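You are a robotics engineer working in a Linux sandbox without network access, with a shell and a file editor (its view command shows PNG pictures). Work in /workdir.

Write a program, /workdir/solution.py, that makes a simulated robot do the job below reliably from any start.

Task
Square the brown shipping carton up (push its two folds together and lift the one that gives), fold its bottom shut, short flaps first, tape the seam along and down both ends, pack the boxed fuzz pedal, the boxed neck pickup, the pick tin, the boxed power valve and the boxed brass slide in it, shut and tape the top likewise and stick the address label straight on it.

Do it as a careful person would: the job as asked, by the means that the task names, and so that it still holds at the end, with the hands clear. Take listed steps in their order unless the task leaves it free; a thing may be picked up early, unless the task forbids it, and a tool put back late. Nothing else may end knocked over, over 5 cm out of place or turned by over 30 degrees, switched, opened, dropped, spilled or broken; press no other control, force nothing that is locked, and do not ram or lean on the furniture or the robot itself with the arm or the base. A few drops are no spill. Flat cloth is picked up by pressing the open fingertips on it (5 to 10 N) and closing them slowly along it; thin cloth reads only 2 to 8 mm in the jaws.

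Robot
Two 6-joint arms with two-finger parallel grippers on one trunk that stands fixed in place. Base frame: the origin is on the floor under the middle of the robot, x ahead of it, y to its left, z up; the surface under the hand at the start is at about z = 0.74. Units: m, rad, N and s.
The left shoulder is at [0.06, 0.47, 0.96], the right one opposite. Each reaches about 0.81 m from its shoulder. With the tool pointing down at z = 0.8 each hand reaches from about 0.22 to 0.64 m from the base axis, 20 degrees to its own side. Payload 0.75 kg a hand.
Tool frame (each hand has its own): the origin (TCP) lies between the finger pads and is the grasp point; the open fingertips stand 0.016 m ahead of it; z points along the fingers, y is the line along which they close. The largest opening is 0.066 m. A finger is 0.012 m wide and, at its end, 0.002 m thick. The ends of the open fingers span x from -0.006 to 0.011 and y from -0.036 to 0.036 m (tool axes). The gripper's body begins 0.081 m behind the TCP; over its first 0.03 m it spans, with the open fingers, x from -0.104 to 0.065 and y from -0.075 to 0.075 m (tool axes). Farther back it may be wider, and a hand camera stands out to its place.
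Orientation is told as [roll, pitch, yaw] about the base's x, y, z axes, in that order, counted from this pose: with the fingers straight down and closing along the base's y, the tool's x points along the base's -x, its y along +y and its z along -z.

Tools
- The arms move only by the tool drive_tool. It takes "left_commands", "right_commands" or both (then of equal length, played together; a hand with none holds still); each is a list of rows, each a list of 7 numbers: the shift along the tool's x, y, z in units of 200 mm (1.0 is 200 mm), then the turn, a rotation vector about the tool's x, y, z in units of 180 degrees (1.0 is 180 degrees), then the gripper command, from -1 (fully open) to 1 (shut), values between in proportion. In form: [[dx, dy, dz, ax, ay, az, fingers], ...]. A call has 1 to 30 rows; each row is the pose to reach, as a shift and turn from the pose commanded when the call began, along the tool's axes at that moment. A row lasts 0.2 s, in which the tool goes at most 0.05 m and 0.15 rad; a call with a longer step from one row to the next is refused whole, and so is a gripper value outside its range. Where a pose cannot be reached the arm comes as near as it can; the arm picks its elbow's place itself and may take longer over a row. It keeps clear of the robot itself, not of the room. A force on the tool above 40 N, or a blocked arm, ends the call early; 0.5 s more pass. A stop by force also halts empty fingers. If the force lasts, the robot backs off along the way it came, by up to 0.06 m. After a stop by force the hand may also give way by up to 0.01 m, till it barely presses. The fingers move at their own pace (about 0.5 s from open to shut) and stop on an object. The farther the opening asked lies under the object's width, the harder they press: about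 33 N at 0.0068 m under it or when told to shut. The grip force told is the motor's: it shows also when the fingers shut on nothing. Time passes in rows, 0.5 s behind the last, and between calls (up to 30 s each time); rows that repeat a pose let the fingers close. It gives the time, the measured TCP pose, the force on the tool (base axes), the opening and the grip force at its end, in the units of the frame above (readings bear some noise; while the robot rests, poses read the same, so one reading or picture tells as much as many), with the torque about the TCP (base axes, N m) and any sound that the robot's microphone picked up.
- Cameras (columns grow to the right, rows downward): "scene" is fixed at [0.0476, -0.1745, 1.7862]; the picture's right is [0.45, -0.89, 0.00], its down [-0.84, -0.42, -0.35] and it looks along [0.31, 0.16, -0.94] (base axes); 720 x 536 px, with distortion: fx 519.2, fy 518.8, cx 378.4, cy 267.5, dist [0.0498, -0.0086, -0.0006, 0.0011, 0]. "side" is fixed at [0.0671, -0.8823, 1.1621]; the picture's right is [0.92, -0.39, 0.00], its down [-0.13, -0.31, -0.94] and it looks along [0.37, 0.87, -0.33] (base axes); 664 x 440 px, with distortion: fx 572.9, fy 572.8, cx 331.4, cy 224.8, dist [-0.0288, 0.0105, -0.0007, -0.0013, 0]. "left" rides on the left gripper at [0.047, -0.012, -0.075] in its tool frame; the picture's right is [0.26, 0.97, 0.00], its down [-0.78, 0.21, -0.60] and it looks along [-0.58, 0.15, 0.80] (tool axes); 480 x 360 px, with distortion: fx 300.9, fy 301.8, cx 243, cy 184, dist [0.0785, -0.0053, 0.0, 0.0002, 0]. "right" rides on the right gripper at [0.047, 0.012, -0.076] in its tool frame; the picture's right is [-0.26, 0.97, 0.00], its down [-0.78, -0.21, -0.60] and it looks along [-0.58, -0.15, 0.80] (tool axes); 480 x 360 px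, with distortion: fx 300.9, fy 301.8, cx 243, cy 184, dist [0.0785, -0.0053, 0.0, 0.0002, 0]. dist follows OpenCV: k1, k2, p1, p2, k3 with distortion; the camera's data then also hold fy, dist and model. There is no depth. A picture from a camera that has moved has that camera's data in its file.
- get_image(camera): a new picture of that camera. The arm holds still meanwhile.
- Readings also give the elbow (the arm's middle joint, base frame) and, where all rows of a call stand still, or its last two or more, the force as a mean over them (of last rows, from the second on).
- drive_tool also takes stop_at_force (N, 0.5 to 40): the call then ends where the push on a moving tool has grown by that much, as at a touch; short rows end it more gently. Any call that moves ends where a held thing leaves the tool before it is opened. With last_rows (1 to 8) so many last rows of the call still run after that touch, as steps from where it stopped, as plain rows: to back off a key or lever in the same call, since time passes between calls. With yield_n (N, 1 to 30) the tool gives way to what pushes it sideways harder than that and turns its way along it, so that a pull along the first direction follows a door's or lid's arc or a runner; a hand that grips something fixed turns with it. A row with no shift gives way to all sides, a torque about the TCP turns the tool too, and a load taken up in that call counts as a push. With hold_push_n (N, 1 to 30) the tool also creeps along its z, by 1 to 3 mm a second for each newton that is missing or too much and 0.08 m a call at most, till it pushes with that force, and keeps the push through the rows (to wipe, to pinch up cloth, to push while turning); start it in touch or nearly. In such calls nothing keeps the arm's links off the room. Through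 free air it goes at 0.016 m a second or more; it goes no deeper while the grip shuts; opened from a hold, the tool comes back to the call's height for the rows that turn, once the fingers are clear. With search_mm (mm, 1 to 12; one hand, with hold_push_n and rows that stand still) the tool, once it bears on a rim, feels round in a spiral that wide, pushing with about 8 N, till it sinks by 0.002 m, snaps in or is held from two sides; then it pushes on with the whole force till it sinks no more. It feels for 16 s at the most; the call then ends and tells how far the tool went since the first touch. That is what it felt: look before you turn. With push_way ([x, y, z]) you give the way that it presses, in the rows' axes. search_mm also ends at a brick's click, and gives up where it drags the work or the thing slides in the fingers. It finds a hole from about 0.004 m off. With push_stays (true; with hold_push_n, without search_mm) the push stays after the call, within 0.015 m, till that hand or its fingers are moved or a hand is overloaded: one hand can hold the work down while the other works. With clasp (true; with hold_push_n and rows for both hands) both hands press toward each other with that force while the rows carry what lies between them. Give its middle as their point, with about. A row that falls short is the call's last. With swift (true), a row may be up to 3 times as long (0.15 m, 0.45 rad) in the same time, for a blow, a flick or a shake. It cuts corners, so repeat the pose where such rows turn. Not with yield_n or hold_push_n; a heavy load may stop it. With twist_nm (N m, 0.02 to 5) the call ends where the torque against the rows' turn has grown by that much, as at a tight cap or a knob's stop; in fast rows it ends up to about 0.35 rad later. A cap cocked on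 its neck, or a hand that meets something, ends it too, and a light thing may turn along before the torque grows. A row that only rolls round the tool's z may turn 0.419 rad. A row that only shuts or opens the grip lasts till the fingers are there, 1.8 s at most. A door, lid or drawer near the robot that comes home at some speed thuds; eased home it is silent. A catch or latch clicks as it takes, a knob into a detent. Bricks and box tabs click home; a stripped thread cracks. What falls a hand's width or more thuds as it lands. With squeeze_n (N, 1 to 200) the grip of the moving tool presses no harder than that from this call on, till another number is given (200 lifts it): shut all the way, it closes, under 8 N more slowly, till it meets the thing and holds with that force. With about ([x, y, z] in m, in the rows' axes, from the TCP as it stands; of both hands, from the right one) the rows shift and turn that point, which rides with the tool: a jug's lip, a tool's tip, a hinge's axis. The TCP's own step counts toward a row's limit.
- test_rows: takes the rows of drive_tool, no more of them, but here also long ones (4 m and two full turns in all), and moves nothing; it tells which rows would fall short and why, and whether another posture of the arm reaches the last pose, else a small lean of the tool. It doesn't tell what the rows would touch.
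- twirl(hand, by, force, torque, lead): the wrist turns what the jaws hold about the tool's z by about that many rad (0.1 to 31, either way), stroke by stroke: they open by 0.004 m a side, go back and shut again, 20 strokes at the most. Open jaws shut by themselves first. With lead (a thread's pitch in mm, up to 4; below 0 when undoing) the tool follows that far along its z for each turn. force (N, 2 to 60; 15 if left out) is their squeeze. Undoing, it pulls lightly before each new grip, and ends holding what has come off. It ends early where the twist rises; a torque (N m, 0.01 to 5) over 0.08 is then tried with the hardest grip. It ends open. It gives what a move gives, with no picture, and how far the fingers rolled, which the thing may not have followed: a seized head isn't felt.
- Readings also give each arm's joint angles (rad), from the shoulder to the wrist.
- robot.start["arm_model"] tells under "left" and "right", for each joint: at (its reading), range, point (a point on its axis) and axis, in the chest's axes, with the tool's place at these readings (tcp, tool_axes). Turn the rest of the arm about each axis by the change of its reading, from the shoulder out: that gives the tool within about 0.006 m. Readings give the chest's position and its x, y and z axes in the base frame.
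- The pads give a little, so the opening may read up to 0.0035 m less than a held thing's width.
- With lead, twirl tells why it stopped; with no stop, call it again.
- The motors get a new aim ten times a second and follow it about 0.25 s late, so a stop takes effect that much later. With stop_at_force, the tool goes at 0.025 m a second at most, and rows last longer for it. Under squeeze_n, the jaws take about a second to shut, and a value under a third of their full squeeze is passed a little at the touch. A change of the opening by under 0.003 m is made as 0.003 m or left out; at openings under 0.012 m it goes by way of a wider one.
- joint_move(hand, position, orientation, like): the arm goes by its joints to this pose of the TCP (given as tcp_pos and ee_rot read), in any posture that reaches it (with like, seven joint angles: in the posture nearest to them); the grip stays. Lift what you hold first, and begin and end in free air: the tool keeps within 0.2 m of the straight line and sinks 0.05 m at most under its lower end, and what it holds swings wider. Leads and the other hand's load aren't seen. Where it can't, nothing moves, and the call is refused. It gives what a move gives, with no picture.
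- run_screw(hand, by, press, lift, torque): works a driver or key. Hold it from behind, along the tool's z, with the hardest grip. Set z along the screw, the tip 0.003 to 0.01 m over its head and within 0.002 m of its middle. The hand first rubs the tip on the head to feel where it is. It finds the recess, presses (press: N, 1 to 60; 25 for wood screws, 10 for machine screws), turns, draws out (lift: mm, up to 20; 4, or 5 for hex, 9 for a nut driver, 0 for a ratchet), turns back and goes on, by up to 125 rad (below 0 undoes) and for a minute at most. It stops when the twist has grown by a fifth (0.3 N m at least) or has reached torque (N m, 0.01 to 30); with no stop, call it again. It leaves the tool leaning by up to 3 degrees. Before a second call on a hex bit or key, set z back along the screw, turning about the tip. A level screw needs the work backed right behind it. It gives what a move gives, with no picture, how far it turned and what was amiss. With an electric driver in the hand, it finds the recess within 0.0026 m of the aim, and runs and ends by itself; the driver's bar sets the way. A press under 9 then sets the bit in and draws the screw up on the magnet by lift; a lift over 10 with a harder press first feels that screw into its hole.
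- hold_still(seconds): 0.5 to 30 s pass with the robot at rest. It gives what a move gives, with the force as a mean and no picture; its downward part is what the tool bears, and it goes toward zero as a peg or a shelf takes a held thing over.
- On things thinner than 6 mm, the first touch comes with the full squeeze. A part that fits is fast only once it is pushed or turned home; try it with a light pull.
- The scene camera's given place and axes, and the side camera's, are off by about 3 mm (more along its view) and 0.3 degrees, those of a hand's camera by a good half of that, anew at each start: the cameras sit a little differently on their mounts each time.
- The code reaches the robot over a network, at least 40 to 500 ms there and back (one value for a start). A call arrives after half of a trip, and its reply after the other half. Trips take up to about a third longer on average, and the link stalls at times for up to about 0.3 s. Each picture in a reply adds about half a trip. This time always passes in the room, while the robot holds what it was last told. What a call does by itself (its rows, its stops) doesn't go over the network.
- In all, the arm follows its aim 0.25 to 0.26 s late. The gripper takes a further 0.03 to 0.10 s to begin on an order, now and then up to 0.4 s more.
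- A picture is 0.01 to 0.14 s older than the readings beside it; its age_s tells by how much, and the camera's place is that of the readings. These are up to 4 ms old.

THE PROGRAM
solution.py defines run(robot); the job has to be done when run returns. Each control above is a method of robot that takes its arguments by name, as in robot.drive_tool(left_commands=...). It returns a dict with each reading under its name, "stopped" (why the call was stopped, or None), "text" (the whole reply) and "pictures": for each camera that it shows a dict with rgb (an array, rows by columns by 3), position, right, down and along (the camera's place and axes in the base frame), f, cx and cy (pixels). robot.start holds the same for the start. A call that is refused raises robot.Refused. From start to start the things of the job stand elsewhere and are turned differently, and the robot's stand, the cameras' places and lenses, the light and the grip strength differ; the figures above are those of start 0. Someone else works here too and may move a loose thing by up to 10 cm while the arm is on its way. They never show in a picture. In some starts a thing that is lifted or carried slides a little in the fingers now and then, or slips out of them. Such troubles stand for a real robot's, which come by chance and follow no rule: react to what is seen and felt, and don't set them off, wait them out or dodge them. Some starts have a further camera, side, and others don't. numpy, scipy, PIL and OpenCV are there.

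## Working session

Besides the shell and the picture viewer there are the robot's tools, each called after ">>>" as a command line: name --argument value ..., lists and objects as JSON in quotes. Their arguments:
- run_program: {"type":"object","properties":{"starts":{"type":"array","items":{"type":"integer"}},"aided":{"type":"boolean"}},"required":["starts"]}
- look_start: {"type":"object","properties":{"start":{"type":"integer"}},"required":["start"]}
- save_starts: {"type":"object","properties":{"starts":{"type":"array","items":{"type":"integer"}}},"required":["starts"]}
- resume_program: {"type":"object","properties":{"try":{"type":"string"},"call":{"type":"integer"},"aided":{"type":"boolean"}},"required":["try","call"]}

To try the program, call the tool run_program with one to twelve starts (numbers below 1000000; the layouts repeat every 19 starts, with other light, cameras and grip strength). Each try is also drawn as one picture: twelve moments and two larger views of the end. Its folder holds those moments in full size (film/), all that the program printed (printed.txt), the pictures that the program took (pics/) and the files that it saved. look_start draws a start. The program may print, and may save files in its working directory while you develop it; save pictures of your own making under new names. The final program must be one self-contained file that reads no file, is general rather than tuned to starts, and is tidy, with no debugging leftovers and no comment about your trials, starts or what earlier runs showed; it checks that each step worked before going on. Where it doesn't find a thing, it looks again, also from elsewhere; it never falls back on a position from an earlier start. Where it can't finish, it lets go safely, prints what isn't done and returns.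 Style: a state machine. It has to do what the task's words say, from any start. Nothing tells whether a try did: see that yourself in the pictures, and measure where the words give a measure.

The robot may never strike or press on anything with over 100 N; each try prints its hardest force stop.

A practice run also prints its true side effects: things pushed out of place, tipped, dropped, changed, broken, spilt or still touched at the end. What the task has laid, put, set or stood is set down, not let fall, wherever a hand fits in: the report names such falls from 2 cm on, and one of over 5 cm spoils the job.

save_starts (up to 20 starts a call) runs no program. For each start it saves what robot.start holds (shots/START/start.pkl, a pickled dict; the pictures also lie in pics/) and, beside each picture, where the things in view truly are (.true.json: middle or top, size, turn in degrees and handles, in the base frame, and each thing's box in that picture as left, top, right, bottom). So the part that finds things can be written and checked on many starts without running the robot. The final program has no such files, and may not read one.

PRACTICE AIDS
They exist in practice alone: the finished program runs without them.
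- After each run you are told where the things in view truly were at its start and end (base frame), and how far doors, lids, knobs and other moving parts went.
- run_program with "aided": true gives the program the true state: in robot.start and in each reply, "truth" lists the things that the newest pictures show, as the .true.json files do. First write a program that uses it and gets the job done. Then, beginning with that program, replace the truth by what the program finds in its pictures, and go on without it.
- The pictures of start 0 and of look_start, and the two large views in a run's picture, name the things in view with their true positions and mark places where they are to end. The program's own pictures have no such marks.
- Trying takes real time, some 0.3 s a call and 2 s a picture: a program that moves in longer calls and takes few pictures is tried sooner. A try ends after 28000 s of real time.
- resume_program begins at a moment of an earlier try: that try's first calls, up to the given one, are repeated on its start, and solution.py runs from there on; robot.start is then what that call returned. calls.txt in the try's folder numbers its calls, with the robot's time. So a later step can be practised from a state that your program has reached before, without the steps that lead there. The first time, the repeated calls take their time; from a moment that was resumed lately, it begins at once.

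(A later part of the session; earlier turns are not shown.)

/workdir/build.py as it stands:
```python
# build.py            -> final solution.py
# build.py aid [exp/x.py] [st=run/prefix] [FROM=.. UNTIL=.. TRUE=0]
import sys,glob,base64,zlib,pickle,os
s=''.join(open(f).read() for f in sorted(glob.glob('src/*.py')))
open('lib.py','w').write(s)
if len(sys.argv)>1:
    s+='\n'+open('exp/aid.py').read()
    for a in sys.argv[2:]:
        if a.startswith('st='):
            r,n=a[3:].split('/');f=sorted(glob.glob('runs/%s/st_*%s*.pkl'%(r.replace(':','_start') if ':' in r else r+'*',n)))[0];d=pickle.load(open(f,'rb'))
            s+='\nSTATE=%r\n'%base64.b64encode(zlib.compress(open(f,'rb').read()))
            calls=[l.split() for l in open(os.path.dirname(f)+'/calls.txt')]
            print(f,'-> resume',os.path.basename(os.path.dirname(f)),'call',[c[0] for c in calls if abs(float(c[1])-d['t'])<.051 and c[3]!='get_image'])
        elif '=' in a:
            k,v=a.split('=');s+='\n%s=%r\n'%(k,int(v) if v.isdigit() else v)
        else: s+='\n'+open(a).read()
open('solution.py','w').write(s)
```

```bash
cd /workdir && sed -n 272,388p src/h_job.py
```

```text
        body.both(hands(tipped(1), 0.02), speed=0.05, free=True)
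        body.both(hands(tipped(1), 0.04, 0.03), hands(tipped(1), 0.09, 0.18), free=True)

    def stand_up(self):
        """Stands the squared tube on its top flaps."""
        core = self.carton.pose @ frame((0, -0.03 / np.tan(self.carton.rack * DEG), WIDE + BOARD))
        outline = [(x * (DEEP + FLAP), 0, z * (WIDE + BOARD)) for x in (1, -1) for z in (1, -1)]
        self.tip_over(core, outline, vec(0, 0, 0.036), OPENING, -45, 11.5, 90, self.spots["bottom"])
        return self.expect("bottom", self.spots["bottom"], rack=87)

    def lay_down(self):
        """Lays the carton on its side, the taped bottom toward the robot."""
        outline = [(x * (WIDE + BOARD), 0, z) for x in (1, -1) for z in (DEEP + BOARD, -DEEP - FLAP)]
        self.tip_over(self.carton.pose @ frame((0, 0, -DEEP)), outline, vec(0.039, 0, 0), OPENING, 45, 15, -90,
                      self.spots["bottom"])
        return self.expect("side", self.spots["bottom"])

    def set_upright(self):
        outline = [(x, 0, z * (WIDE + BOARD)) for x in (-DEEP - BOARD, DEEP + FLAP) for z in (1, -1)]
        self.tip_over(self.carton.pose @ frame((0, 0, WIDE + BOARD)), outline, vec(0.033, 0, 0.047), 0.044, 60, 17, -90,
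                      self.spots["top"])
        return self.expect("top", self.spots["top"])

    def turn(self, spot, diagonal=1, squeeze=0.001):
        """Brings the standing carton to a spot by two of its upright edges."""
        body, stand = self.body, self.carton.pose
        goal = shifted(self.spots[spot], Z * (stand[2, 3] - TABLE))
        wide = 0.025 + 0.05 * abs(np.cos(self.carton.rack * DEG))
        body.swing(*at_corners(stand, diagonal, wide, 0.07), openings=dict(left=0.04, right=0.04))
        self.sight.check_unmoved(self.carton)
        body.both(at_corners(stand, diagonal, wide), free=True)
        body.settle()
        body.both(at_corners(stand, diagonal, -squeeze), speed=0.05)
        body.both(*(at_corners(blend(stand, goal, share), diagonal, -squeeze) for share in np.linspace(0, 1, 9)[1:]),
                  speed=0.12)
        body.both(at_corners(goal, diagonal, 0.02), at_corners(goal, diagonal, 0.02, 0.09), free=True)
        return self.expect(self.carton.stance, goal, flaps=self.carton.flaps)

    def true_up(self):
        """Squares the standing carton by its long diagonal and sets it straight."""
        if self.carton.rack < 87 and abs(yaw_of(self.carton.pose)) < 30 * DEG:
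            return self.turn(self.carton.stance, -1, 0.005)
        return self.turn(self.carton.stance)

    def turn_to_tape(self):
        return self.turn("taping")

    def turn_back(self):
        return self.turn("bottom")

    # ------------------------------------------------------------ closing

    def move(self, left=(), right=(), **options):
        """Takes the hands through poses given in the carton's frame."""
        self.body.line(*([self.carton.pose @ hand for hand in path] or None for path in (left, right)), **options)

    def push_long_flap(self, sign, start):
        """The right hand folds the far (1) or near (-1) long flap flat, and stays on it."""
        body, move, inward = self.body, self.move, -sign * self.carton.pose[:3, 0]
        behind = on_long_flap(sign, start, 0.012)
        move(right=[shifted(behind, Z * 0.045 - Y * 0.07), shifted(behind, Z * 0.045)], free=True)
        body.settle(0.002, sides=["right"])
        move(right=[behind], speed=0.08, free=True)
        for end, push in ((10, inward * 4), (35, inward * 5 - Z * 2), (60, inward * 3 - Z * 4), (92, -Z * 7)):
            if end > start:
                move(right=[on_long_flap(sign, angle) for angle in np.linspace(start, end, 4)], speed=0.06,
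                     pushes=dict(right=push))
                start = end
            if self.right.miss[2] > 0.02:
                raise Trouble("the long flap jams")

    def fold_short_flaps(self):
        """Folds the short flaps in, both at once so that the carton stays put, and keeps them down with one hand."""
        body, move, stand = self.body, self.move, self.carton.pose

        def hands(angle, lift=0.0):
            return [stand @ on_short_flap(sign, angle, lift) for sign in (1, -1)]

        body.swing(*(shifted(hand, Z * 0.06) for hand in hands(0, 0.06)), openings=dict(left=0, right=0))
        self.sight.check_unmoved(self.carton)
        body.both(hands(0, 0.025), free=True)
        body.settle()
        body.both(*(hands(angle) for angle in np.linspace(0, 104, 9)), speed=0.08, pushes=down(left=3, right=3))
        if max(self.left.miss[2], self.right.miss[2]) > 0.015:
            raise Trouble("the short flaps do not go down")
        move([on_short_flap(1, 80, 0.003), on_short_flap(1, 50, 0.02), shifted(spanning(45, 0.015), Z * 0.015)],
             openings=dict(left=[0, 0, OPENING]), speed=0.12, free=True)
        body.settle(0.002, sides=["left"])
        move([spanning(angle) for angle in (50, 65, 80, 90, 98)], speed=0.08, pushes=down(left=3))
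        move(right=[on_short_flap(-1, 80, 0.005), shifted(on_short_flap(-1, 70, 0.02), Z * 0.04 - Y * 0.05)], speed=0.08)

    def fold(self):
        """Folds the far long flap over the short ones and holds it down while the near one is folded."""
        body, move, (stance, stand, _, (near, far, _)) = self.body, self.move, self.carton
        if far < 36:
            self.fold_short_flaps()
        else:
            body.swing(shifted(stand @ spanning(98), Z * 0.12), shifted(stand @ on_long_flap(1, far), Z * 0.1 - Y * 0.07),
                       openings=dict(left=OPENING, right=0))
        self.push_long_flap(1, far)
        holding = touching(leaning(Y, 25, Y, (0.035, 0.045, 0)), Z)
        move([shifted(spanning(98), (0, 0.01, 0.03)), shifted(holding, (-0.03, 0.02, 0.06)), shifted(holding, Z * 0.04)],
             openings=dict(left=[OPENING, 0, 0]), speed=0.1, free=True, squeeze_n=200)
        body.fingers(self.left, 0, rows=2)
        body.settle(0.002, sides=["left"])
        move([holding], speed=0.06, pushes=down(left=9))
        move(right=[shifted(on_long_flap(1, 90), Z * 0.04), shifted(on_long_flap(1, 90), Z * 0.07 - Y * 0.09)], free=True)
        self.push_long_flap(-1, near)
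        move([shifted(holding, by) for by in ((0.01, 0, 0.03), (0.03, 0, 0.06), (0, 0.1, 0.1))],
             [on_long_flap(-1, 60, 0.003), on_long_flap(-1, 40, 0.02), shifted(on_long_flap(-1, 40, 0.02), Z * 0.05 - Y * 0.09)],
             speed=0.1, free=True)
        return self.expect(stance, stand, flaps=CREASED)

    # ------------------------------------------------------------ taping

    def gun_way(self, gun):
        """The hand's poses from the grip, leaning as little as its wrist allows, up to where the gun is in the air."""
```

```bash
cd /workdir && cat src/f2_sight.py src/i_run.py src/g_roller.py src/e_things.py
```

```text
# ---------------------------------------------------------------- finding the things

CLOSE_FIT = 0.02, 0.02, 0.004       # how freely a thing that is seen from close by may shift


def carton_shape(carton):
    """The walls and flaps of a carton."""
    stance, pose, rack, flaps = carton
    cos, sin = np.cos(rack * DEG), np.sin(rack * DEG)
    doubled = BOARD * abs(cos) ** 9
    depth = WIDE * sin + doubled
    if stance in ("tube", "side"):
        pose, flaps = pose @ frame(Z * (depth + BOARD), rot(-Y * np.pi / 2)), [90 * (stance == "side")] * 3
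    else:
        pose = pose @ frame(-Z * DEEP)
    solids, slant = [], vec(sin, -cos, 0)
    walls = ((vec(-depth, WIDE * cos, 0), -X, LONG, DEEP), (vec(depth, 2 * doubled - WIDE * cos, 0), X, LONG, DEEP),
             (vec(doubled, LONG, 0), np.cross(Z, slant), WIDE, DEEP - 2 * BOARD),
             (vec(-doubled, 2 * doubled - LONG, 0), np.cross(slant, Z), WIDE, DEEP - 2 * BOARD))
    for (middle, outward, half, high), angle in zip(walls, (*flaps, flaps[2])):
        wall = pose @ frame(middle, np.column_stack([np.cross(Z, outward), Z, outward]))
        solids.append(block(wall, (half + BOARD / 2, high, BOARD)))
        for end, fold in ((1, angle), (-1, 90 * (stance == "top"))):
            flap = wall @ frame(Y * end * high, rot(-X * end * fold * DEG)) @ frame(Y * end * FLAP / 2)
            solids.append(block(flap, (half - 0.0015, FLAP / 2 + 0.001, BOARD - 0.0004)))
    return solids


def tray_shape(pose):
    return [block(pose @ frame(Z * 0.006), (0.135, 0.11, 0.006))]


def gun_shape(pose):
    """The tape gun's reel with its hub, and its handle."""
    reel = pose @ frame(REEL)
    return [disc(reel, 0.054, 0.024), disc(reel @ frame(Z * 0.023), 0.0365, 0.002),
            disc(reel @ frame(Z * 0.025), 0.013, 0.003), block(pose @ frame((-0.088, -0.018, 0)), (0.063, 0.009, 0.011))]


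def nose_shape(pose):
    """The tape on its way from the reel to the roller."""
    return [gun_shape(pose)[0], block(pose @ frame(ROLLER), (0.011, 0.011, 0.024)),
            block(pose @ flat_frame(0.111, -0.017, 0, -61 * DEG), (0.04, 0.0003, 0.024))]


def good_shape(size):
    """A box with its two printed stripes, for a frame in the middle of its top."""
    length, width, height = size
    return lambda pose: [block(pose @ frame(-Z * height / 2), np.array(size) / 2)] + [
        block(pose @ frame((0, sign * (width / 2 - 0.0045), -0.001)), (length / 2 - 0.0025, width / 30, 0.0011))
        for sign in (1, -1)]


def label_shape(pose):
    return [block(pose @ frame(-Z * 0.0003), (LABEL[0] / 2, LABEL[1] / 2, 0.0003))]


def fit_carton(eyes, guess, flaps_too=False):
    def vary(values):
        x, y, yaw, rack, near, far = (*values, 0, 0)[:6]
        return Carton(guess.stance, guess.pose @ flat_frame(x, y, 0, yaw), max(guess.rack + rack, 2),
                      tuple(np.add(guess.flaps, (near, far, 0))))

    return fit(eyes, carton_shape, vary, (0.02, 0.02, 0.15, 10, 15, 15)[:6 if flaps_too else 4], 0.012)


def find_carton(eyes, guesses):
    """Searches round each guess, and then for the angles of the flaps."""
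    seeds = [(score, guess._replace(pose=move @ guess.pose)) for guess in guesses for score, move in
             search(eyes, carton_shape(guess), 0.024, guess.pose[:3, 3], 0.12, (36 if guess.rack < 10 else 20) * DEG, 3)]
    seeds = [seed for _, seed in sorted(seeds, key=lambda seed: -seed[0])[:4]]
    best = best_of(fit_carton(eyes, seed) for seed in seeds)
    if best.thing.stance in ("tube", "side") or best.thing.flaps == SHUT:
        return best
    for which in (0, 1, 2):
        tried = []
        for angle in (0, 50, 88) if which == 2 else range(-60, 56, 5):
            flaps = list(best.thing.flaps)
            flaps[which] = angle
            flaps[2] = 88 if max(flaps[:2]) > 36 else flaps[2]
            tried.append(match(eyes, carton_shape, best.thing._replace(flaps=tuple(flaps)), 0.012, best.shifts))
        best = best_of([best._replace(score=best.score + 12)] + tried)
    return fit_carton(eyes, best.thing, flaps_too=True)


def other_cartons(near, possible):
    """For each stance that is possible, guesses at a carton that is not as it was expected."""
    for stance, flaps in possible.items():
        racks = (2, 25, 50, 75, 100) if stance == "tube" else (70, 90, 110) if stance == "bottom" else (90,)
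        yield [Carton(stance, flat_frame(*near.pose[:2, 3], LEVELS[stance], yaw * DEG), rack, flaps)
               for rack in racks for yaw in (-33, 0, 33, 66)]


def bench_tint(views):
    """The bench's colour in a camera's pictures, which tells the cast of that camera and of the light."""
    grid = level_grid(np.arange(0.3, 0.6, 0.01), np.arange(-0.5, 0.6, 0.01), TABLE)
    light, tints = (np.vstack([view.sample(grid, image(view))[view.shows(grid)] for view in views])
                    for image in (lambda view: view.rgb, View.tints))
    return np.median(tints[light.sum(1) > np.median(light.sum(1))], axis=0)


def colours_at(view, bench, points):
    """For each point of a grid, the name of the thing whose colour it has."""
    apart = np.linalg.norm((view.sample(points, view.tints()) - bench)[..., None, :] - list(TINTS.values()), axis=-1)
    return np.where(view.shows(points) & (apart.min(-1) < 0.4), np.array(list(TINTS))[apart.argmin(-1)], "")


def find_goods(eye, bench, name, middle):
    """Places where one of the goods may lie, on either of its long faces: by its colour, and then by its edges."""
    length, width, height = GOODS[name]
    grid = level_grid(*(np.arange(-0.18, 0.18, 0.004) + at for at in middle[:2]), TRAY_FLOOR + height / 2)
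    likeness = cv2.GaussianBlur((colours_at(eye.view, bench, grid) == name).astype(float), (0, 0), 2.5)
    count, patches = cv2.connectedComponents(np.uint8(likeness > max(0.06, likeness.max() / 4)))
    patches = sorted((grid[patches == k] for k in range(1, count)), key=len)[-4:]
    for patch, size, yaw in itertools.product(patches, {GOODS[name], (length, height, width)}, (0, 60, 120)):
        guess = flat_frame(*patch.mean(0)[:2], TRAY_FLOOR + size[2], yaw * DEG)
        found = locate([eye], good_shape(size), guess, 0.005, 0.04, 32, CLOSE_FIT)
        behind = patch + unit(patch - eye.origin) * length
        covered = 1 - unhidden(behind, good_shape(size)(found.thing), eye.origin).mean()
        top = apply(found.thing, level_grid(*(np.linspace(-0.45, 0.45, 9) * side for side in size[:2]), 0))
        colours = colours_at(eye.view, bench, top)
        if (colours == name).mean() >= max(0.07, *((colours == other).mean() for other in GOODS)):
            quality = found.quality - 0.04 * (size != GOODS[name]) - max(0, 0.55 - covered)
            yield Found(quality, quality, Good(found.thing, size), found.shifts)


def sure(name, least, *founds):
    """The best of some finds, if the pictures bear it out well enough."""
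    if not founds or best_of(founds).quality < least:
        raise Unseen(f"the {name} is not to be seen")
    return best_of(founds).thing


class Sight:
    """Finds the things of the job in fresh pictures."""

    def __init__(self, body):
        self.body, self.bench, self.eyes = body, None, []

    def look(self, *cameras):
        self.eyes = [Eye(self.body.look(camera)) for camera in cameras]
        return self.eyes

    def station(self, views, aside):
        """The tray on the left and the tape gun to the right of the carton, in the pictures of a look round."""
        def eyes_on(pose):
            around = apply(pose, level_grid(*[np.linspace(-0.2, 0.2, 9)] * 2, 0))
            return [Eye(view) for view in views[:1] + sorted(views[1:], key=lambda view: view.shows(around).sum())[-3:]]

        self.bench = bench_tint([view for view in views if view.camera == "left"])
        guess = frame(vec(0.41, 0.32, TABLE) + aside)
        tray = sure("tray", 0.38, locate(eyes_on(guess), tray_shape, guess, 0.012, 0.16, 8))
        guess = shifted(tray, vec(0, -0.57, GUN_HEIGHT) + aside)
        return tray, sure("tape gun", 0.33, locate(eyes_on(guess), gun_shape, guess, 0.008, 0.12, 24))

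    def carton(self, expected, possible):
        founds = [find_carton(self.look("scene", *SIDES), [expected])]
        if founds[0].quality < 0.42:
            founds += [find_carton(self.eyes, guesses) for guesses in other_cartons(expected, possible)]
        return sure("carton", 0.33, *founds)

    def check_unmoved(self, carton):
        """Makes sure that the carton is still where it was seen."""
        def shape(pose):
            return carton_shape(carton._replace(pose=pose))

        eyes = self.look("scene")
        here, best = (locate(eyes, shape, carton.pose, 0.012, *room) for room in ((0, 0), (0.12, 20)))
        distance, angle = gap(best.thing, carton.pose)
        if best.quality > max(0.28, here.quality + 0.12) or best.quality > 0.36 and (distance > 0.02 or angle > 9 * DEG):
            raise Trouble("the carton has been moved")

    def tape_on(self, carton):
        """Whether the last pictures show tape all along the seam and down both ends."""
        seam = [(0, y, 0.003) for y in np.linspace(-0.085, 0.085, 10)]
        seam += [(0, sign * (LONG + 0.003), z) for sign in (1, -1) for z in (-0.013, -0.029)]
        points = apply(carton.pose, np.array(seam)[:, None] + np.outer((-0.045, -0.008, 0.008, 0.045), X))
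        orange = np.full(len(seam), np.nan)
        for eye in self.eyes:
            seen = eye.view.shows(points).all(1) & unhidden(points[:, 1], carton_shape(carton), eye.origin)
            contrast = eye.view.sample(points, eye.view.tints()) @ (1, -1, 0) @ (-0.5, 0.5, 0.5, -0.5)
            orange[seen] = np.fmax(orange, contrast)[seen]
        return not (orange < 0.25).any()

    def gun(self, guess):
        rough = sure("tape gun", 0.33, locate(self.look("scene", "right"), gun_shape, guess, 0.008, 0.12, 24))
        seeds = (turned(rough, Z * angle * DEG, apply(rough, REEL)) for angle in range(-9, 10, 3))
        return sure("tape gun", 0.44, *(locate(self.eyes[1:], gun_shape, seed, 0.008, 0, 0, CLOSE_FIT) for seed in seeds))

    def roller(self, stand, gun):
        """How much farther to the side of the seam the roller hangs than the gun's supposed pose tells."""
        eyes = self.look("left")
        shut = locate(eyes, lambda pose: carton_shape(Carton("top", pose, 90, SHUT)), stand, 0.006, 0.014, 0,
                      (0.008, 0.004, 0.002), (1e-4, 1e-4, 0.03))
        nose = locate(eyes, nose_shape, gun, 0.004, 0.026, 0, (0.005, 0.005, 0.012), (0.03, 0.03, 0.03))
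        seam = apply(shut.thing, -Y * 0.09) - apply(stand, -Y * 0.09)
        return (apply(nose.thing, ROLLER) - apply(gun, ROLLER) - seam) @ stand[:3, 0] if nose.quality > 0.28 else 0.0

    def good(self, name, middle):
        return sure(name, 0.4, *find_goods(self.look("left")[0], self.bench, name, middle))

    def good_close_by(self, name, good):
        found = locate(self.look("left"), good_shape(good.size), good.pose, 0.005, 0.025, 12, CLOSE_FIT)
        return good._replace(pose=sure(name, 0.38, found))

    def good_inside(self, name, stand):
        """Whether the colour of one of the goods shows in the open carton."""
        inside = apply(stand, level_grid(np.arange(-0.06, 0.06, 0.003), np.arange(-0.09, 0.09, 0.003), -0.05))
        return (colours_at(self.body.look("left"), self.bench, inside) == name).mean() > 0.015

    def label(self, guess, reach):
        found = locate(self.look("right"), label_shape, guess, 0.004, reach, 12, (0.02, 0.02, 0.006))
        return sure("label", 0.5, found)

    def held_label(self, guess):
        found = locate(self.look("scene", "left"), label_shape, guess, 0.005, 0.03, 20, (0.01, 0.01, 0.008), [0.15] * 3)
        return sure("label", 0.42, found)

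    def label_on(self, place):
        """Whether the last pictures show the label straight at its place."""
        found = locate(self.eyes, label_shape, place, 0.005, 0.03, 25)
        return found.quality > 0.42 and gap(found.thing, place)[1] < 10 * DEG


MOST_VISITS = {"inspect": 70, "next_step": 80, "turn_to_tape": 12, "turn_back": 12, "recover": 14, "take_good": 12, "stow_good": 10}     # for each other state 7


def run(robot):
    job, visits = Job(robot), collections.Counter()
    state = job.survey
    while state:
        name = state.__name__
        visits[name] += 1
        if visits[name] > MOST_VISITS.get(name, 7):
            state = job.give_up
        try:
            state = state()
        except Trouble as trouble:
            print(f"{name}: {trouble}")
            state = job.recover


# ---------------------------------------------------------------- the tape gun in the hand

# The tries at a stretch of tape: how much harder (N), how much farther on, and how far aside.
PRESSES = (0, 0, 0), (0.7, 0.007, -0.006), (1, -0.005, 0.008), (1, 0.003, -0.012), (2, 0.01, 0)


class Roller:
    """Works the tape gun by its roller. A place is (y, z, pitch) or (y, z, pitch, cant) in the carton's frame."""

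    def __init__(self, body, sight, stand):
        self.body, self.arm, self.sight, self.stand = body, body.right, sight, stand
        self.point = ROLLER.copy()      # in the gun's frame, as sight and touch have corrected it
        self.shut = self.arm.opening

    def hand(self, place, twist=0.0, aside=0.0):
        return self.stand @ shifted(taping(self.point, *place), X * aside) @ gun_grip(twist)

    def roll(self, *places, push=Z * 0, twist=0.0, aside=0.0, speed=0.08, **options):
        self.arm.point = apply(inv(gun_grip(twist)), self.point)
        self.body.line(right=[self.hand(place, twist, aside) for place in places], holding=True, speed=speed,
                       pushes=dict(right=self.stand[:3, :3] @ push), **options)

    def hover(self, place):
        self.roll(place, speed=0.12, free=True)
        self.body.settle(0.002, sides=["right"])

    def line_up(self, place):
        """Holds the roller over the seam, and sees from the other hand how far it hangs to the side."""
        self.hover(place)
        self.point[2] -= self.sight.roller(self.stand, self.arm.pose @ inv(GUN_GRIP) @ frame(self.point - ROLLER))

    def press(self, place, normal, push, aside=0.0):
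        """Presses at a place on a face, and tells whether tape is heard to come off the roll.

        The handle pries the jaws open as it twists, and the wrist makes up for that.
        How far the hand is held off the face tells where the roller is."""
        arm, face = self.arm, normal @ taping(self.point, *place)[:3, :3]
        self.body.sounds = []

        def twist():
            return -normal[1] * np.interp(arm.opening - self.shut, *TWISTS) * DEG

        for _ in range(6):
            self.roll(place, push=push, twist=twist(), aside=aside, speed=0.05, rows=2)
            miss = apply(inv(self.stand) @ arm.pose @ inv(gun_grip(twist())), self.point) - (aside, *place[:2])
            if arm.opening > self.shut + (0.004 if normal[2] else 0.01) or abs(miss[1]) > 0.02:
                raise Trouble("the roller is caught")
            self.point[:2] -= face[:2] * np.clip(miss @ normal, -0.008, 0.008)
            self.point[:2] = np.clip(self.point, ROLLER - 0.025, ROLLER + 0.025)[:2]
            if "rip" in self.body.sounds or abs(arm.miss @ self.stand[:3, :3] @ normal) < 0.003:
                break
        return "rip" in self.body.sounds

    def lay(self, normal, way, *places):
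        """Presses the tape on stretch by stretch, harder and a little off the place wherever it does not take."""
        force, lead, side, silent = 6 - 0.5 * abs(normal[1]), 0.0, -0.006 * abs(normal[1]), 0
        for k, (y, z, *angles) in enumerate(places):
            for more, on, aside in PRESSES if silent or k in (0, len(places) - 1) else PRESSES[:1]:
                place = *(vec(y, z) + way[1:] * (lead + on)), *angles
                if self.press(place, normal, -normal * (force + more), side + aside):
                    force, lead, silent = min(7, force + more), np.clip(lead + on * 0.7, -0.007, 0.007), 0
                    side += aside * 0.7
                    break
            else:
                silent += 1
            if silent > 1:
                raise Trouble("the tape does not take")


# ---------------------------------------------------------------- the things of the job
# A carton's frame has x across it (away from the robot), y along its seam (to the left) and z up.
# It lies on the bench under the middle of a lying carton, and at the rim of a standing one.
# Stances: lying as an open "tube" (flat at rack 0), "bottom" up, on its "side" with the bottom shut, "top" up.
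# Rack is the angle between the walls; flaps tells how far the near, the far and the short ones are folded in (degrees).

UPRIGHT, CREASED, SHUT = (0, 0, 0), (46, 48, 88), (90, 90, 90)
Carton = collections.namedtuple("Carton", "stance pose rack flaps", defaults=(90, UPRIGHT))
Good = collections.namedtuple("Good", "pose size")

LONG, WIDE, DEEP = 0.102, 0.072, 0.051      # half sizes, to the middle of the board
FLAP, BOARD = 0.07, 0.002
LEVELS = {"tube": TABLE, "bottom": TABLE + 2 * DEEP + FLAP, "side": TABLE, "top": TABLE + BOARD + 2 * DEEP}
GOODS = {"pickup": (0.092, 0.044, 0.030), "slide": (0.070, 0.030, 0.030), "pedal": (0.105, 0.054, 0.048),
         "valve": (0.088, 0.036, 0.036), "tin": (0.062, 0.046, 0.020)}
# Where each of the goods goes in the carton: across, along, and on which other one.
PACKING = {"pickup": (-0.026, 0.040, None), "slide": (-0.024, -0.050, None), "pedal": (0.031, 0.025, None),
           "valve": (-0.028, 0.040, "pickup"), "tin": (0.028, 0.025, "pedal")}
# Colours as View.tints tells them, less the bench's.
TINTS = {"pickup": (-0.26, 0.48, -0.2), "slide": (-0.01, 0.68, -0.16), "pedal": (0.55, 0.27, -0.14),
         "valve": (-0.1, -0.46, 0), "tin": (-0.52, 0.17, -0.08), "tray": (-0.18, 0.35, -0.12),
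         "lead": (-0.42, 0.68, -0.1), "mat": (-0.18, 0.36, 0), "bench": (0, 0, 0)}
TRAY_FLOOR = TABLE + 0.004
LABEL, FEEDER_TOP = (0.09, 0.06), 0.815
LABEL_PLACE = flat_frame(-0.036, 0, 0.001, -90 * DEG)       # on the near top flap, as the card at the bench shows it
GUN_HEIGHT = 0.029                                          # of the middle of the lying tape gun
HANDLE = 0.022                                              # its handle's thickness
TWISTS = (0.0003, 0.001, 0.003, 0.01), (0, 4, 12, 33)       # how far it pries the jaws open, and its twist (degrees)
REEL, ROLLER = vec(0.038, 0.011, 0), vec(0.1415, -0.049, 0)     # in its frame, x to its nose
ROLLER_RADIUS = 0.012
```

```bash
cd /workdir && cat src/b_arm.py; cat exp/aid.py; cat sm.sh
```

```text
# ---------------------------------------------------------------- arms

JOINTS = [0, 1, 3, 4, 5, 6]
TOOL_DOWN = np.diag([-1.0, 1, -1])
TIP = 0.016
OPENING = 0.066
REACH = 0.578
STIFFNESS = vec(80, 215, 215, 62, 250, 14)


def camera_pose(picture):
    axes = np.column_stack([picture["right"], picture["down"], picture["along"]])
    return frame(picture["position"], Rotation.from_matrix(axes).as_matrix())


class Arm:
    """Kinematics of one arm, with the correction from its readings to its true pose."""

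    def __init__(self, start, side):
        model = start["arm_model"][side]
        chest = np.array(start["chest position"])
        self.side = side
        self.sign = 1 if side == "left" else -1
        self.home = np.array(model["at"])[JOINTS]
        self.limits = np.array(model["range"])[JOINTS]
        self.points = np.array(model["point"])[JOINTS] + chest
        self.axes = unit(np.array(model["axis"])[JOINTS])
        axes = Rotation.from_matrix(np.array(model["tool_axes"]).T).as_matrix()
        self.tcp = frame(np.array(model["tcp"]) + chest, axes)
        self.offset = np.zeros(6)
        self.mount = np.eye(4)
        self.grip = -1.0
        self.carry()
        self.read(start)
        self.resync()
        self.camera = inv(self.reading) @ camera_pose(start["pictures"][side])

    def read(self, reply):
        turn = Rotation.from_euler("xyz", reply[self.side + "_ee_rot"]).as_matrix()
        self.reading = frame(reply[self.side + "_tcp_pos"], turn @ TOOL_DOWN)
        self.q = self.solve(self.reading, np.array(reply[self.side + "_joint angles"])[JOINTS])[0]
        self.force = np.array(reply[self.side + "_ft_force"])
        self.opening = reply[self.side + "_finger_gap"]

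    def carry(self, weight=0.0, middle=Z * 0, point=Z * TIP):
        """Tells what the hand bears, and with which point it pushes (both in the tool's frame)."""
        self.weight, self.middle, self.point = weight, middle, point

    def resync(self):
        self.command, self.aim_q = self.reading.copy(), self.q + self.offset
        self.rubbing, self.push = np.zeros(6), np.zeros(3)

    def ordered(self, q, rubbing, push):
        """The pose to order so that the soft, rubbing joints come to q with the fingertips pushing."""
        now, places, axes = self.chain(q - self.offset)
        radius = norm(((now[:3, 3] + places[4]) / 2 - self.points[1])[:2])
        trail = rubbing * vec(0.0045, 0.024 * radius, 0.007, 0.003, 0.003, 0.006)
        torque = (np.cross(axes, apply(now, self.point) - places) @ push
                  + np.cross(axes, apply(now, self.middle) - places) @ Z * self.weight)
        return self.forward(q - self.offset + trail + torque / STIFFNESS)

    def learn(self, share):
        """In free air, what is left between aim and pose is an error in the tracked command."""
        miss = self.reading @ inv(self.forward(self.aim_q - self.offset))
        self.command = blend(self.command, miss @ self.command, share)

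    def chain(self, q):
        """Tool pose, joint places and joint axes at the angles q."""
        turn, shift, places, axes = np.eye(3), np.zeros(3), [], []
        for point, axis, angle in zip(self.points, self.axes, q - self.home):
            places.append(turn @ point + shift)
            axes.append(turn @ axis)
            step = rot(axes[-1] * angle)
            turn, shift = step @ turn, step @ (shift - places[-1]) + places[-1]
        return frame(shift, turn) @ self.tcp, np.array(places), np.array(axes)

    def forward(self, q):
        return self.chain(q)[0]

    def solve(self, pose, q):
        """The joint angles near q for a tool pose, and the error that is left."""
        for _ in range(40):
            now, places, axes = self.chain(q)
            error = np.r_[pose[:3, 3] - now[:3, 3], 0.2 * rotvec(pose[:3, :3] @ now[:3, :3].T)]
            if norm(error) < 2e-5:
                break
            jac = np.vstack([np.cross(axes, now[:3, 3] - places).T, 0.2 * axes.T])
            step = np.linalg.solve(jac.T @ jac + 1e-5 * np.eye(6), jac.T @ error)
            q = q + step * min(1, 0.4 / np.abs(step).max())
        return q, norm(error)

    def slack(self, q):
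        """How far (rad) a posture is from the joints' ends and from a stretched elbow."""
        q = q - self.offset
        stretch = 6 * (REACH - norm(self.chain(q)[1][4] - self.points[1]))
        return min((q - self.limits[:, 0]).min() - 0.04, (self.limits[:, 1] - q).min() - 0.04, stretch)

    def posture(self, pose, wrist_bend=1):
        """The elbow-up posture for a tool pose, with the wrist bent down (1) or up (-1)."""
        pose = self.eased(pose)
        wrist = apply(pose, (0, 0, -0.2)) - self.points[1]
        heading = np.arctan2(wrist[1], wrist[0]) * self.axes[0, 2]
        distance = min(norm(wrist), 0.6)
        half = np.arccos(distance / 0.606)
        rise = np.arctan2(wrist[2], norm(wrist[:2]))
        q = vec(heading, 1.374 - rise - half, 2 * half + 0.197, 0, 0, 0)
        now, _, axes = self.chain(q)
        forearm = now[:3, 2]
        bend = wrist_bend * np.cross(forearm, pose[:3, 2])
        q[4] = wrist_bend * np.arctan2(norm(bend), forearm @ pose[:3, 2])
        q[3] = np.arctan2(axes[3] @ np.cross(axes[4], bend), axes[4] @ bend)
        now, _, axes = self.chain(q)
        q[5] = np.arctan2(axes[5] @ np.cross(now[:3, 1], pose[:3, 1]), now[:3, 1] @ pose[:3, 1])
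        q, error = self.solve(pose, q)
        if error > 1e-3 or self.slack(q) < -0.035:
            raise OutOfReach(f"the {self.side} hand cannot reach its goal")
        return q

    def eased(self, pose):
        """Leans a hand that is just out of reach toward the shoulder, about the point that it works with."""
        point, shoulder = apply(pose, self.point), self.points[1]
        for _ in range(30):
            wrist = apply(pose, (0, 0, -0.2))
            if norm(wrist - shoulder) < REACH:
                break
            pose = turned(pose, unit(np.cross(wrist - point, shoulder - point)) * DEG / 2, point)
        return pose

    def peering(self, hand, target, distance):
        """Shifts a hand so that its camera sees a target above the fingers, from a distance."""
        camera = hand @ self.camera
        return shifted(hand, target - apply(camera, unit((-0.03, -0.22, 1)) * distance))

    @property
    def pose(self):
        return self.forward(self.q + self.offset)

    @property
    def aim(self):
        return self.forward(self.aim_q)

    @property
    def miss(self):
        """How far the point that the hand works with is off its aim."""
        return apply(self.pose, self.point) - apply(self.aim, self.point)

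    @property
    def tip(self):
        return apply(self.pose, Z * TIP)


def grip_for(opening):
    return float(np.clip(1 - 2 * opening / OPENING, -1, 1))


class Body:
    """Moves both arms along paths given in true poses, and takes pictures."""

    def __init__(self, robot):
        self.robot = robot
        self.left, self.right = (Arm(robot.start, side) for side in SIDES)
        self.arms = {"left": self.left, "right": self.right}
        self.scene_fix = np.eye(4)
        self.sounds = []

    def call(self, control, **arguments):
        try:
            return getattr(self.robot, control)(**arguments)
        except self.robot.Refused as refusal:
            raise Trouble(str(refusal)) from refusal

    def take(self, reply):
        self.sounds += re.findall(r"[a-z]+", str(reply.get("heard", "")))
        for arm in self.arms.values():
            arm.read(reply)
        return reply

    def play(self, tracks, free=False, pushes=None, holding=False, **options):
        """Runs one list of (joint angles, grip) per arm."""
        count = max(len(track) for track in tracks.values())
        plans = {}
        for side, track in tracks.items():
            arm = self.arms[side]
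            q, rubbing, plans[side] = arm.aim_q, arm.rubbing, []
            ramp = np.zeros((count, 3))
            if pushes and side in pushes:
                ramp = np.linspace(arm.push, pushes[side], count + 1)[1:]
            for (goal, grip), push in zip(track + track[-1:] * count, ramp):
                q, rubbing = goal, np.clip(rubbing + (goal - q) / 0.001, -1, 1)
                plans[side].append((arm.ordered(q, rubbing, push), grip, q, rubbing, push))
        k = 0
        while k < len(plans[side]):
            before = {s: plan[k - 1][0] if k else self.arms[s].command for s, plan in plans.items()}
            if any(d > 0.049 or a > 0.147 for d, a in (gap(before[s], plans[s][k][0]) for s in plans)):
                for side, plan in plans.items():
                    plan.insert(k, (blend(before[side], plan[k][0], 0.5), *plan[k][1:]))
            else:
                k += 1
        first = 0
        while first < k:
            rows = {}
            for side, plan in plans.items():
                arm, part = self.arms[side], plan[first:first + 30]
                steps = [(inv(arm.command) @ pose, grip) for pose, grip, *_ in part]
                rows[side + "_commands"] = [
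                    [float(v) for v in (*(step[:3, 3] / 0.2), *(rotvec(step[:3, :3]) / np.pi), grip)]
                    for step, grip in steps]
                arm.command, arm.grip, arm.aim_q, arm.rubbing, arm.push = part[-1]
            reply = self.take(self.call("drive_tool", **rows, **options))
            short = [key for key in reply if "out of reach" in key or "short" in key]
            for side in plans:
                if reply["stopped"] or any(side in key for key in short):
                    self.arms[side].resync()
            let_go = re.search(r"row (\d+).*held thing left", reply["stopped"] or "")
            if let_go and not holding:
                first += int(let_go[1]) - 1
                rest = {side: [(q, grip) for _, grip, q, *_ in plan[first:]] for side, plan in plans.items()}
                return self.play(rest, free, pushes, **options)
            if reply["stopped"]:
                raise Trouble(reply["stopped"])
            if short:
                raise OutOfReach(short[0])
            first += 30
        if free:
            for side in plans:
                self.arms[side].learn(0.6)

    def settle(self, within=0.001, tries=3, sides=SIDES):
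        """Brings hands in free air closer to their aims."""
        for _ in range(tries):
            tracks = {}
            for side in sides:
                arm = self.arms[side]
                if norm(arm.force) > 22 and norm(arm.miss) > within:
                    raise Trouble(f"the {side} hand is blocked")
                if norm(arm.miss) > within:
                    tracks[side] = [(arm.aim_q, arm.grip)]
                    arm.aim_q = arm.q + arm.offset
            if tracks:
                self.play(tracks, free=True)

    def lower(self, arm, pose, **options):
        """Goes down to a pose in short steps till something holds the hand up, and tells how far above it that is."""
        start = arm.aim
        for share in np.linspace(0, 1, int(gap(start, pose)[0] / 0.014) + 2)[1:]:
            self.line(**{arm.side: blend(start, pose, share)}, speed=0.07, **options)
            if arm.miss[2] > 0.006:
                break
        return arm.tip[2] - apply(pose, Z * TIP)[2]

    def line(self, left=None, right=None, speed=0.15, openings=None, rows=1, **options):
        """Takes the hands in step through poses, on straight lines."""
        paths = {side: [self.arms[side].aim] + (path if isinstance(path, list) else [path])
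                 for side, path in zip(SIDES, (left, right)) if path is not None}
        legs = max(len(path) for path in paths.values()) - 1
        paths = {s: p + p[-1:] * (legs + 1 - len(p)) for s, p in paths.items()}
        lengths = [max(max(d / (0.2 * speed), a / min(0.13, speed), 1e-6)
                       for d, a in (gap(p[k], p[k + 1]) for p in paths.values())) for k in range(legs)]
        marks = np.r_[0, np.cumsum(lengths)]
        times = np.interp(np.linspace(0, marks[-1], max(rows, int(marks[-1]) + 1) + 1)[1:], marks, np.arange(legs + 1))
        tracks = {}
        for side, path in paths.items():
            arm = self.arms[side]
            q, tracks[side] = arm.aim_q, []
            grip = [arm.grip]
            if openings and side in openings:
                wanted = openings[side]
                grip = grip + list(map(grip_for, wanted)) if isinstance(wanted, list) else [grip_for(wanted)]
            for t in times:
                k = min(int(t), legs - 1)
                q, error = arm.solve(arm.eased(blend(path[k], path[k + 1], t - k)), q)
                if error > 1e-3 or arm.slack(q) < -0.035:
                    raise OutOfReach(f"the {side} hand cannot reach along its way")
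                tracks[side].append((q, float(np.interp(t, np.arange(len(grip)), grip))))
        self.play(tracks, **options)

    def swing(self, left=None, right=None, openings=None, **options):
        """Takes the hands through poses in free air, by their joints."""
        tracks = {}
        for side, path in zip(SIDES, (left, right)):
            if path is None:
                continue
            arm = self.arms[side]
            q, tracks[side] = arm.aim_q, []
            grip = grip_for(openings[side]) if openings and side in openings else arm.grip
            for pose in path if isinstance(path, list) else [path]:
                goal = pose if pose.ndim == 1 else arm.posture(pose)
                fine = [arm.forward(q + (goal - q) * t) for t in np.linspace(0, 1, 21)]
                size = np.array([gap(a, b) for a, b in zip(fine, fine[1:])]) / (0.046, 0.138)
                count = int(max(20 * size.max(), np.abs(goal - q).max() / 0.2)) + 1
                tracks[side] += [(q + (goal - q) * (k + 1) / count, grip) for k in range(count)]
                q = goal
        with contextlib.suppress(OutOfReach):
            self.play(tracks, free=True, **options)
        for side, track in tracks.items():
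            arm, (goal, grip) = self.arms[side], track[-1]
            if np.abs(arm.q + arm.offset - goal).max() > 0.6 or np.any(arm.aim_q != goal):
                self.change_posture(arm, goal - arm.offset)
                self.play({side: [(goal, grip)] * 2}, free=True, **options)

    def change_posture(self, arm, q):
        """Takes an arm to a posture that it did not find by itself along the rows."""
        pose = arm.forward(q)
        angles = Rotation.from_matrix(pose[:3, :3] @ TOOL_DOWN).as_euler("xyz")
        self.take(self.call("joint_move", hand=arm.side, position=pose[:3, 3].tolist(), orientation=angles.tolist(),
                            like=np.insert(q, 2, 0).tolist()))
        arm.resync()

    def both(self, *pairs, **options):
        """Takes the hands through pairs of poses."""
        self.line(*map(list, zip(*pairs)), **options)

    def fingers(self, arm, opening, rows=3, **options):
        """Sets the opening of a hand where it stands."""
        self.play({arm.side: [(arm.aim_q, grip_for(opening))] * rows}, **options)

    def look(self, camera):
        return View(self.call("get_image", camera=camera)["pictures"][camera], camera, self)


import pickle,base64,zlib,traceback,os
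STATE=None;FROM=None;UNTIL=None;MISHAPS=6;VERB=0
np.set_printoptions(precision=3,suppress=True,linewidth=200)
LOG=open('log.txt','w');NAMES=dict(pickup='boxed neck pickup',slide='boxed brass slide',pedal='boxed fuzz pedal',valve='boxed power valve',tin='pick tin')
def log(*a): print(*a,file=LOG);LOG.flush()
def say(*a): print(*a);log(*a)
def truth(r):
    t=r.get('truth',[]); t=t['things'] if isinstance(t,dict) else t
    return {o['name'].replace('brown shipping carton','c'):o for o in t}
def flaps(T): return ' '.join('%s=%.0f'%(k[2:].replace(' flap','').replace(' bottom','B').replace(' top','T').replace(' wall','W'),o['now']) for k,o in sorted(T.items()) if 'now' in o and abs(o['now'])>.6)
class Spy:
    def __init__(s,r): s.r=r;s.n=0;s.T={};s.start=r.start;s.Refused=r.Refused;s.t=r.start['time_s']
    def get_image(s,camera):
        s.n+=1;r=s.r.get_image(camera=camera);s.T.update(truth(r));s.last=truth(r);return r
    def __getattr__(s,k):
        def f(**kw):
            r=getattr(s.r,k)(**kw);s.n+=1;s.t=r.get('time_s',s.t)
            if 'left_tcp_pos' in r:
                fr=[x for x in traceback.extract_stack() if x.name not in('f','play','line','both','swing','settle','fingers','move','roll','lower','press','hover','call')][-1]
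                s.job.body.left.read(r);s.job.body.right.read(r)
                log('%3d %6.1f %s:%d'%(s.n,s.t,fr.name,fr.lineno),*['| %s%s e%s F%s g%.4f'%(a[0],m.tip,((m.tip-apply(m.aim,Z*TIP))*1e3).round().astype(int),m.force.round().astype(int),m.opening) for a,m in s.job.body.arms.items() if a+'_commands' in kw],r.get('heard',''),r['stopped'] or '')
                if VERB=='roller':
                    f=[x for x,_ in traceback.walk_stack(None) if x.f_code.co_name=='roll']
                    if f and 'right_commands' in kw: L=f[0].f_locals;log('   R',(np.array(L['places'][-1][:2])*1e3).round(),'f%.1f'%norm(L['push']),((L['self'].point-ROLLER)*1e3).round(),'a%.0f'%(L['aside']*1e3),'miss',(s.job.right.miss@s.job.carton.pose[:3,:3]*1e3).round()[1:],rollerat(s.job),'g%.1f'%(s.job.right.opening*1e3),r.get('heard',''))
                elif VERB and fr.name in VERB.split() and not any(x.name in('settle','swing') for x in traceback.extract_stack()):
                    s.T={}
                    for c in s.cams: s.get_image(c)
                    c=s.T.get('c',{});log('      #%d'%s.n,flaps(s.T),'|',c.get('centre'),c.get('yaw'),c.get('tilt'))
            return r
        return f
def peek(job,tag='',cams=('scene','side')):
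    R=job.body.robot;R.T={}
    for c in cams:
        if c!='side' or 'side' in job.cams: R.get_image(c)
    c=R.T.get('c',{});say('  @',R.n,tag,flaps(R.T),'|',c.get('centre'),c.get('yaw'),c.get('tilt'));return R.T
def body_of(T):
    if 'c' in T: return T['c']
    o=T['c inside'];y=o['yaw']*DEG;p=np.array(o.get('top') or o['centre']);return dict(centre=list(p+.043*vec(-np.sin(y),np.cos(y),0)),yaw=o['yaw'])
def near_yaw(yaw,guess): return yaw_of(guess)+wrap(yaw-yaw_of(guess),np.pi)
def rack_of(T):
    w=[o['now'] for k,o in T.items() if k in('c left wall','c right wall')];return w[0]*DEG if w else np.pi/2
def true_carton(T,guess):
    c=body_of(T);r=rack_of(T);z=c['centre'][2];tilt=c.get('tilt',0);lying=tilt<45 or tilt>135
    now=lambda n,e,d=0: T.get('c %s %s flap'%(n,e),{}).get('now',d)
    stance=('side' if max(now(n,'bottom') for n in('front','back','left','right'))>60 or (guess.stance in('side','bottom') and guess.flaps[0]>60) or guess.stance=='side' else 'tube') if lying else 'bottom' if z>.83 else 'top'
    if 'c left wall' not in T and 'c right wall' not in T: r=np.pi-T['c back wall']['now']*DEG if 'c back wall' in T else guess.rack*DEG
    F=flat_frame(*c['centre'][:2],LEVELS[stance],near_yaw((c['yaw']+90)*DEG,guess.pose))
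    if lying: return Carton(stance,F@frame((0,-.072*np.cos(r),0)),r/DEG)
    up=stance=='top';F=F@frame(.072*vec(np.sin(r)*(-1 if up else 1),-np.cos(r),0))
    return Carton(stance,F,180-r/DEG if up else r/DEG,tuple(now(n,stance,d) for n,d in zip((('back','front') if up else('front','back'))+('left',),guess.flaps)))
# ---- real Sight, logged
_sure=sure;_locate=locate;QS=[]
def sure(name,least,*founds):
    if founds: QS.append('%.2f'%best_of(founds).quality)
    return _sure(name,least,*founds)
def locate(*a,**k):
    r=_locate(*a,**k);LQ.append('%.2f'%r.quality);return r
LQ=[]
def perr(T,F,per=2*np.pi): m=inv(T)@F;return np.r_[(F[:3,3]-T[:3,3])*1e3,wrap(yaw_of(m),per)/DEG].round().astype(int)
def tpose(T,name,turn=0,top=False):
    o=T.get(name);return None if o is None else flat_frame(*o['centre'][:2],o['foot_top_z'][1] if top else o['centre'][2],(o['yaw']+turn)*DEG)
def logged(kind,f):
    def g(s,*a):
        R=s.body.robot;QS.clear();LQ.clear();n=R.n;out=None
        if kind not in('station','tape_on','label_on'): R.T={}
        try: out=r=f(s,*a);return r
        except Trouble as e: out=e;raise
        finally:
            T=R.T;note=''
            if R.n>n and s.eyes: pickle.dump(dict(kind=kind,views=[vars(e.view) for e in s.eyes],truth=T,guess=[tuple(x) if isinstance(x,tuple) else x for x in a],q={k:(m.q+m.offset,m.opening) for k,m in s.body.arms.items()},bench=s.bench),open('see_%05d_%s.pkl'%(R.t*10,kind),'wb'))
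            try:
                if isinstance(out,Trouble): note='!! '+str(out)
                elif kind=='carton':
                    note='%s %s %d r%d %s'%(out.stance,out.pose[:2,3],round(yaw_of(out.pose)/DEG),round(out.rack),np.round(out.flaps).astype(int))
                    c=true_carton(T,out);e=np.r_[perr(c.pose,out.pose)[[0,1,3]],round(out.rack-c.rack),np.round(np.subtract(out.flaps,c.flaps))[:2]].astype(int)
                    if c.stance!=out.stance or (abs(e)>(7,7,2,3,6,6)).any(): note+=' ERR %s %s'%(c.stance,e)
                elif kind=='station': note='%s %s'%(out[0][:2,3],out[1][:2,3])
                elif kind=='gun': note='%s %.0f'%(out[:3,3],yaw_of(out)/DEG);note+=' e%s'%perr(tpose(T,'red tape gun'),out)
                elif kind.startswith('good') and kind!='good_inside': note='%s %s%s'%(a[0],out.pose[:3,3],'' if out.size==GOODS[a[0]] else ' SIDE');note+=' e%s'%perr(tpose(T,NAMES[a[0]],top=True),out.pose,np.pi)
                elif kind in('label','held_label'): note='%s %.0f'%(out[:3,3],yaw_of(out)/DEG);note+=' e%s'%perr(tpose(T,'address label',90),out)
                elif kind=='roller': note='%.0f'%(out*1e3)
                else: note=str(out)
            except Exception: pass
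            log('  *'+kind,note,'q',*(QS or LQ))
    return g
class LogSight(Sight): pass
for k in 'station carton check_unmoved tape_on gun roller good good_close_by good_inside label held_label label_on'.split(): setattr(LogSight,k,logged(k,getattr(Sight,k)))
TrueSight=LogSight
def dump(job,state):
    b=job.body;R=b.robot
    d=dict(job={k:(tuple(v) if isinstance(v,Carton) else v) for k,v in vars(job).items() if k not in('body','left','right','sight','load')},load={k:v.__name__ for k,v in job.load.items()},body={k:v for k,v in vars(b).items() if k not in('left','right','arms','robot')},arms={s:vars(a) for s,a in b.arms.items()},bench=getattr(job.sight,'bench',None),state=state,t=R.t)
    if not os.environ.get('DRY'): pickle.dump(d,open('st_%05d_%s.pkl'%(round(R.t*10),state),'wb'))
def load(R):
    d=pickle.loads(zlib.decompress(base64.b64decode(STATE)));job=Job.__new__(Job);b=job.body=Body.__new__(Body);vars(b).update(d['body']);b.robot=R;b.arms={}
    for s in SIDES:
        a=Arm.__new__(Arm);vars(a).update(d['arms'][s]);b.arms[s]=a;setattr(b,s,a);setattr(job,s,a)
    job.unchecked=False;vars(job).update({k:Carton(*v) if k in('carton','expected') and v else v for k,v in d['job'].items()});job.sight=Sight(b);job.sight.bench=d['bench'];job.load={k:getattr(job,v) for k,v in d['load'].items()};b.take(R.start);return job,d['state']
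def run(robot):
    global Sight
    Sight=TrueSight
    R=Spy(robot)
    if STATE: job,name=load(R)
    else: job,name=Job(R),'survey';job.cams=list(robot.start['pictures'])
    state=getattr(job,FROM or name);first=True;visits=collections.Counter();R.job=job;R.cams=[c for c in('scene','side') if c in job.cams]
    while state:
        name=state.__name__
        if name not in('inspect','next_step'): dump(job,name)
        visits[name]+=1
        if visits[name]>MOST_VISITS.get(name,7) or name=='recover' and visits[name]>MISHAPS: state=job.give_up;say('TOO OFTEN',name)
        if UNTIL and not first and name in UNTIL.split(): break
        first=False
        if name!='next_step': log('==',name,R.t)
        if os.environ.get('DRY'): robot.state=name;robot.job=job
        try: state=state()
        except Trouble as e:
            say('TROUBLE',str(e)[:110],[(x.name,x.lineno) for x in traceback.extract_tb(e.__traceback__)][1:3])
            if os.environ.get('DRY'): raise
            if visits['recover']<9: peek(job)
            state=job.recover
def rollerat(job):
    R=job.body.robot;R.T={};R.get_image('right')
    if 'red tape gun' not in R.T: R.get_image('scene')
    o=R.T.get('red tape gun');C=inv(job.carton.pose)
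    if not o: return 'unseen'
    c=apply(C,o['centre']);h=apply(C,o['handles'][0]);d=unit((c-h)*(0,1,1));a=np.arctan2(.018,.093)
    x=rot(X*a)@d;y=np.cross(-X,x);r=c+x*ROLLER[0]+y*ROLLER[1]+X*(c-h)[0]*1.5
    return 'roller %s p%.0f'%((r*1e3).round(),np.arctan2(-x[2],-x[1])/DEG)
# sm.sh RUN [n]: states with troubles / vision errors only ; FULL=1 for all
for d in runs/$1*; do echo "## $d"; grep -h "^==\|^  \*\|TROUBLE\|TOO\|MOVED" $d/log.txt | grep -v "== inspect" | grep -v "check_unmoved None" | ( [ -n "$FULL" ] && cat || grep "^==\|TROUBLE\|TOO\|ERR\|!!\|False\|SIDE" ) | sed -e 's/  */ /g' -e 's/0\.\([0-9]\)/.\1/g' -e 's/\[ /[/g' -e 's/ \]/]/g' -e 's/ \*carton//' -e 's/\[0 0 0\]//' -e "s/[(']//g" -e 's/is not to be seen//' | awk '/^==/{printf "\n%s%s",$2,(ENVIRON["FULL"]?"@"int($3):"");next}{printf ":%s",$0}' | grep -v "^see_to_label$" | tail -n ${2:-90} | cut -c1-260 | paste -sd' ' | sed -e 's/take_good stow_good/G/g' -e 's/fold turn_to_tape tape return_gun/FT/g' -e 's/turn_back lay_down set_upright/FLIP/' -e 's/take_label stick_label press_label/LABEL/' ; done
```

```bash
cd /workdir && export OMP_NUM_THREADS=1 && python3 build.py && ls runs | tail -22; cat ev6.py; grep -h "check_unmoved" runs/099*/log.txt runs/10[1-6]*/log.txt | awk '{print $(NF-1), $NF, ($2=="!!"?"ALARM":"")}' | sort | uniq -c | sort -k2,2n | awk '{printf "%s:%s/%s%s ",$1,$2,$3,$4}'
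```

```text
093_start45
094_start38
095_start38
096_start38
097_start38
098_start38
099_start39
099_start40
099_start41
099_start42
099_start44
099_start45
099_start46
099_start51
100_start52
100_start53
101_start44
102_start44
103_start44
104_start44
105_start44
106_start53
# ev6.py RUN... : gun fits; sheet of the worst
from vis import *
res=[]
for r in sys.argv[1:]:
  for f in sorted(glob.glob('runs/%s*/see_*_gun.pkl'%r)):
    d=see(f);eyes=[Eye(v) for v in d['views']];s=Sight(None);s.eyes=eyes;s.look=lambda *a:eyes;s.bench=d['bench']
    g=d['guess'][0] if isinstance(d['guess'],list) else d['guess']
    try: G=s.gun(g)
    except Unseen: print(f,'unseen');continue
    q=match(eyes[1:],gun_shape,G,.008,np.zeros((1,2))).quality;o=d['truth'].get('red tape gun')
    e=o and np.r_[(G[:3,3]-o['centre'])*1e3,yaw_of(G)/DEG-o['yaw']].round()
    res.append((q,f[5:27],e,overlay(d['views'][1],gun_shape(G),apply(G,(-.02,0,0)),.17,400,.004)))
res.sort(key=lambda x:x[0])
for x in res: print('%.2f'%x[0],x[1],x[2])
sheet([x[3] for x in res[:5]+res[-1:]],3)
1:0.30/0.29 1:0.30/0.30 1:0.31/0.31 2:0.32/0.32 1:0.33/0.33 3:0.34/0.34 1:0.35/0.35 7:0.36/0.36 7:0.37/0.37 1:0.38/0.38ALARM 2:0.38/0.39ALARM 9:0.38/0.38 4:0.39/0.39 7:0.40/0.40 8:0.41/0.41 6:0.42/0.42 10:0.43/0.43 11:0.44/0.44 8:0.45/0.45 12:0.46/0.46 15:0.47/0.47 1:0.48/0.49 8:0.48/0.48 4:0.49/0.49 2:0.50/0.50 9:0.51/0.51 4:0.52/0.52 9:0.53/0.53 9:0.54/0.54 5:0.55/0.55 3:0.56/0.56 4:0.57/0.57 1:0.58/0.58 4:0.59/0.59 2:0.60/0.60 1:0.61/0.61 2:0.62/0.62 2:0.66/0.66 2:0.67/0.67 1:0.68/0.68 
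```

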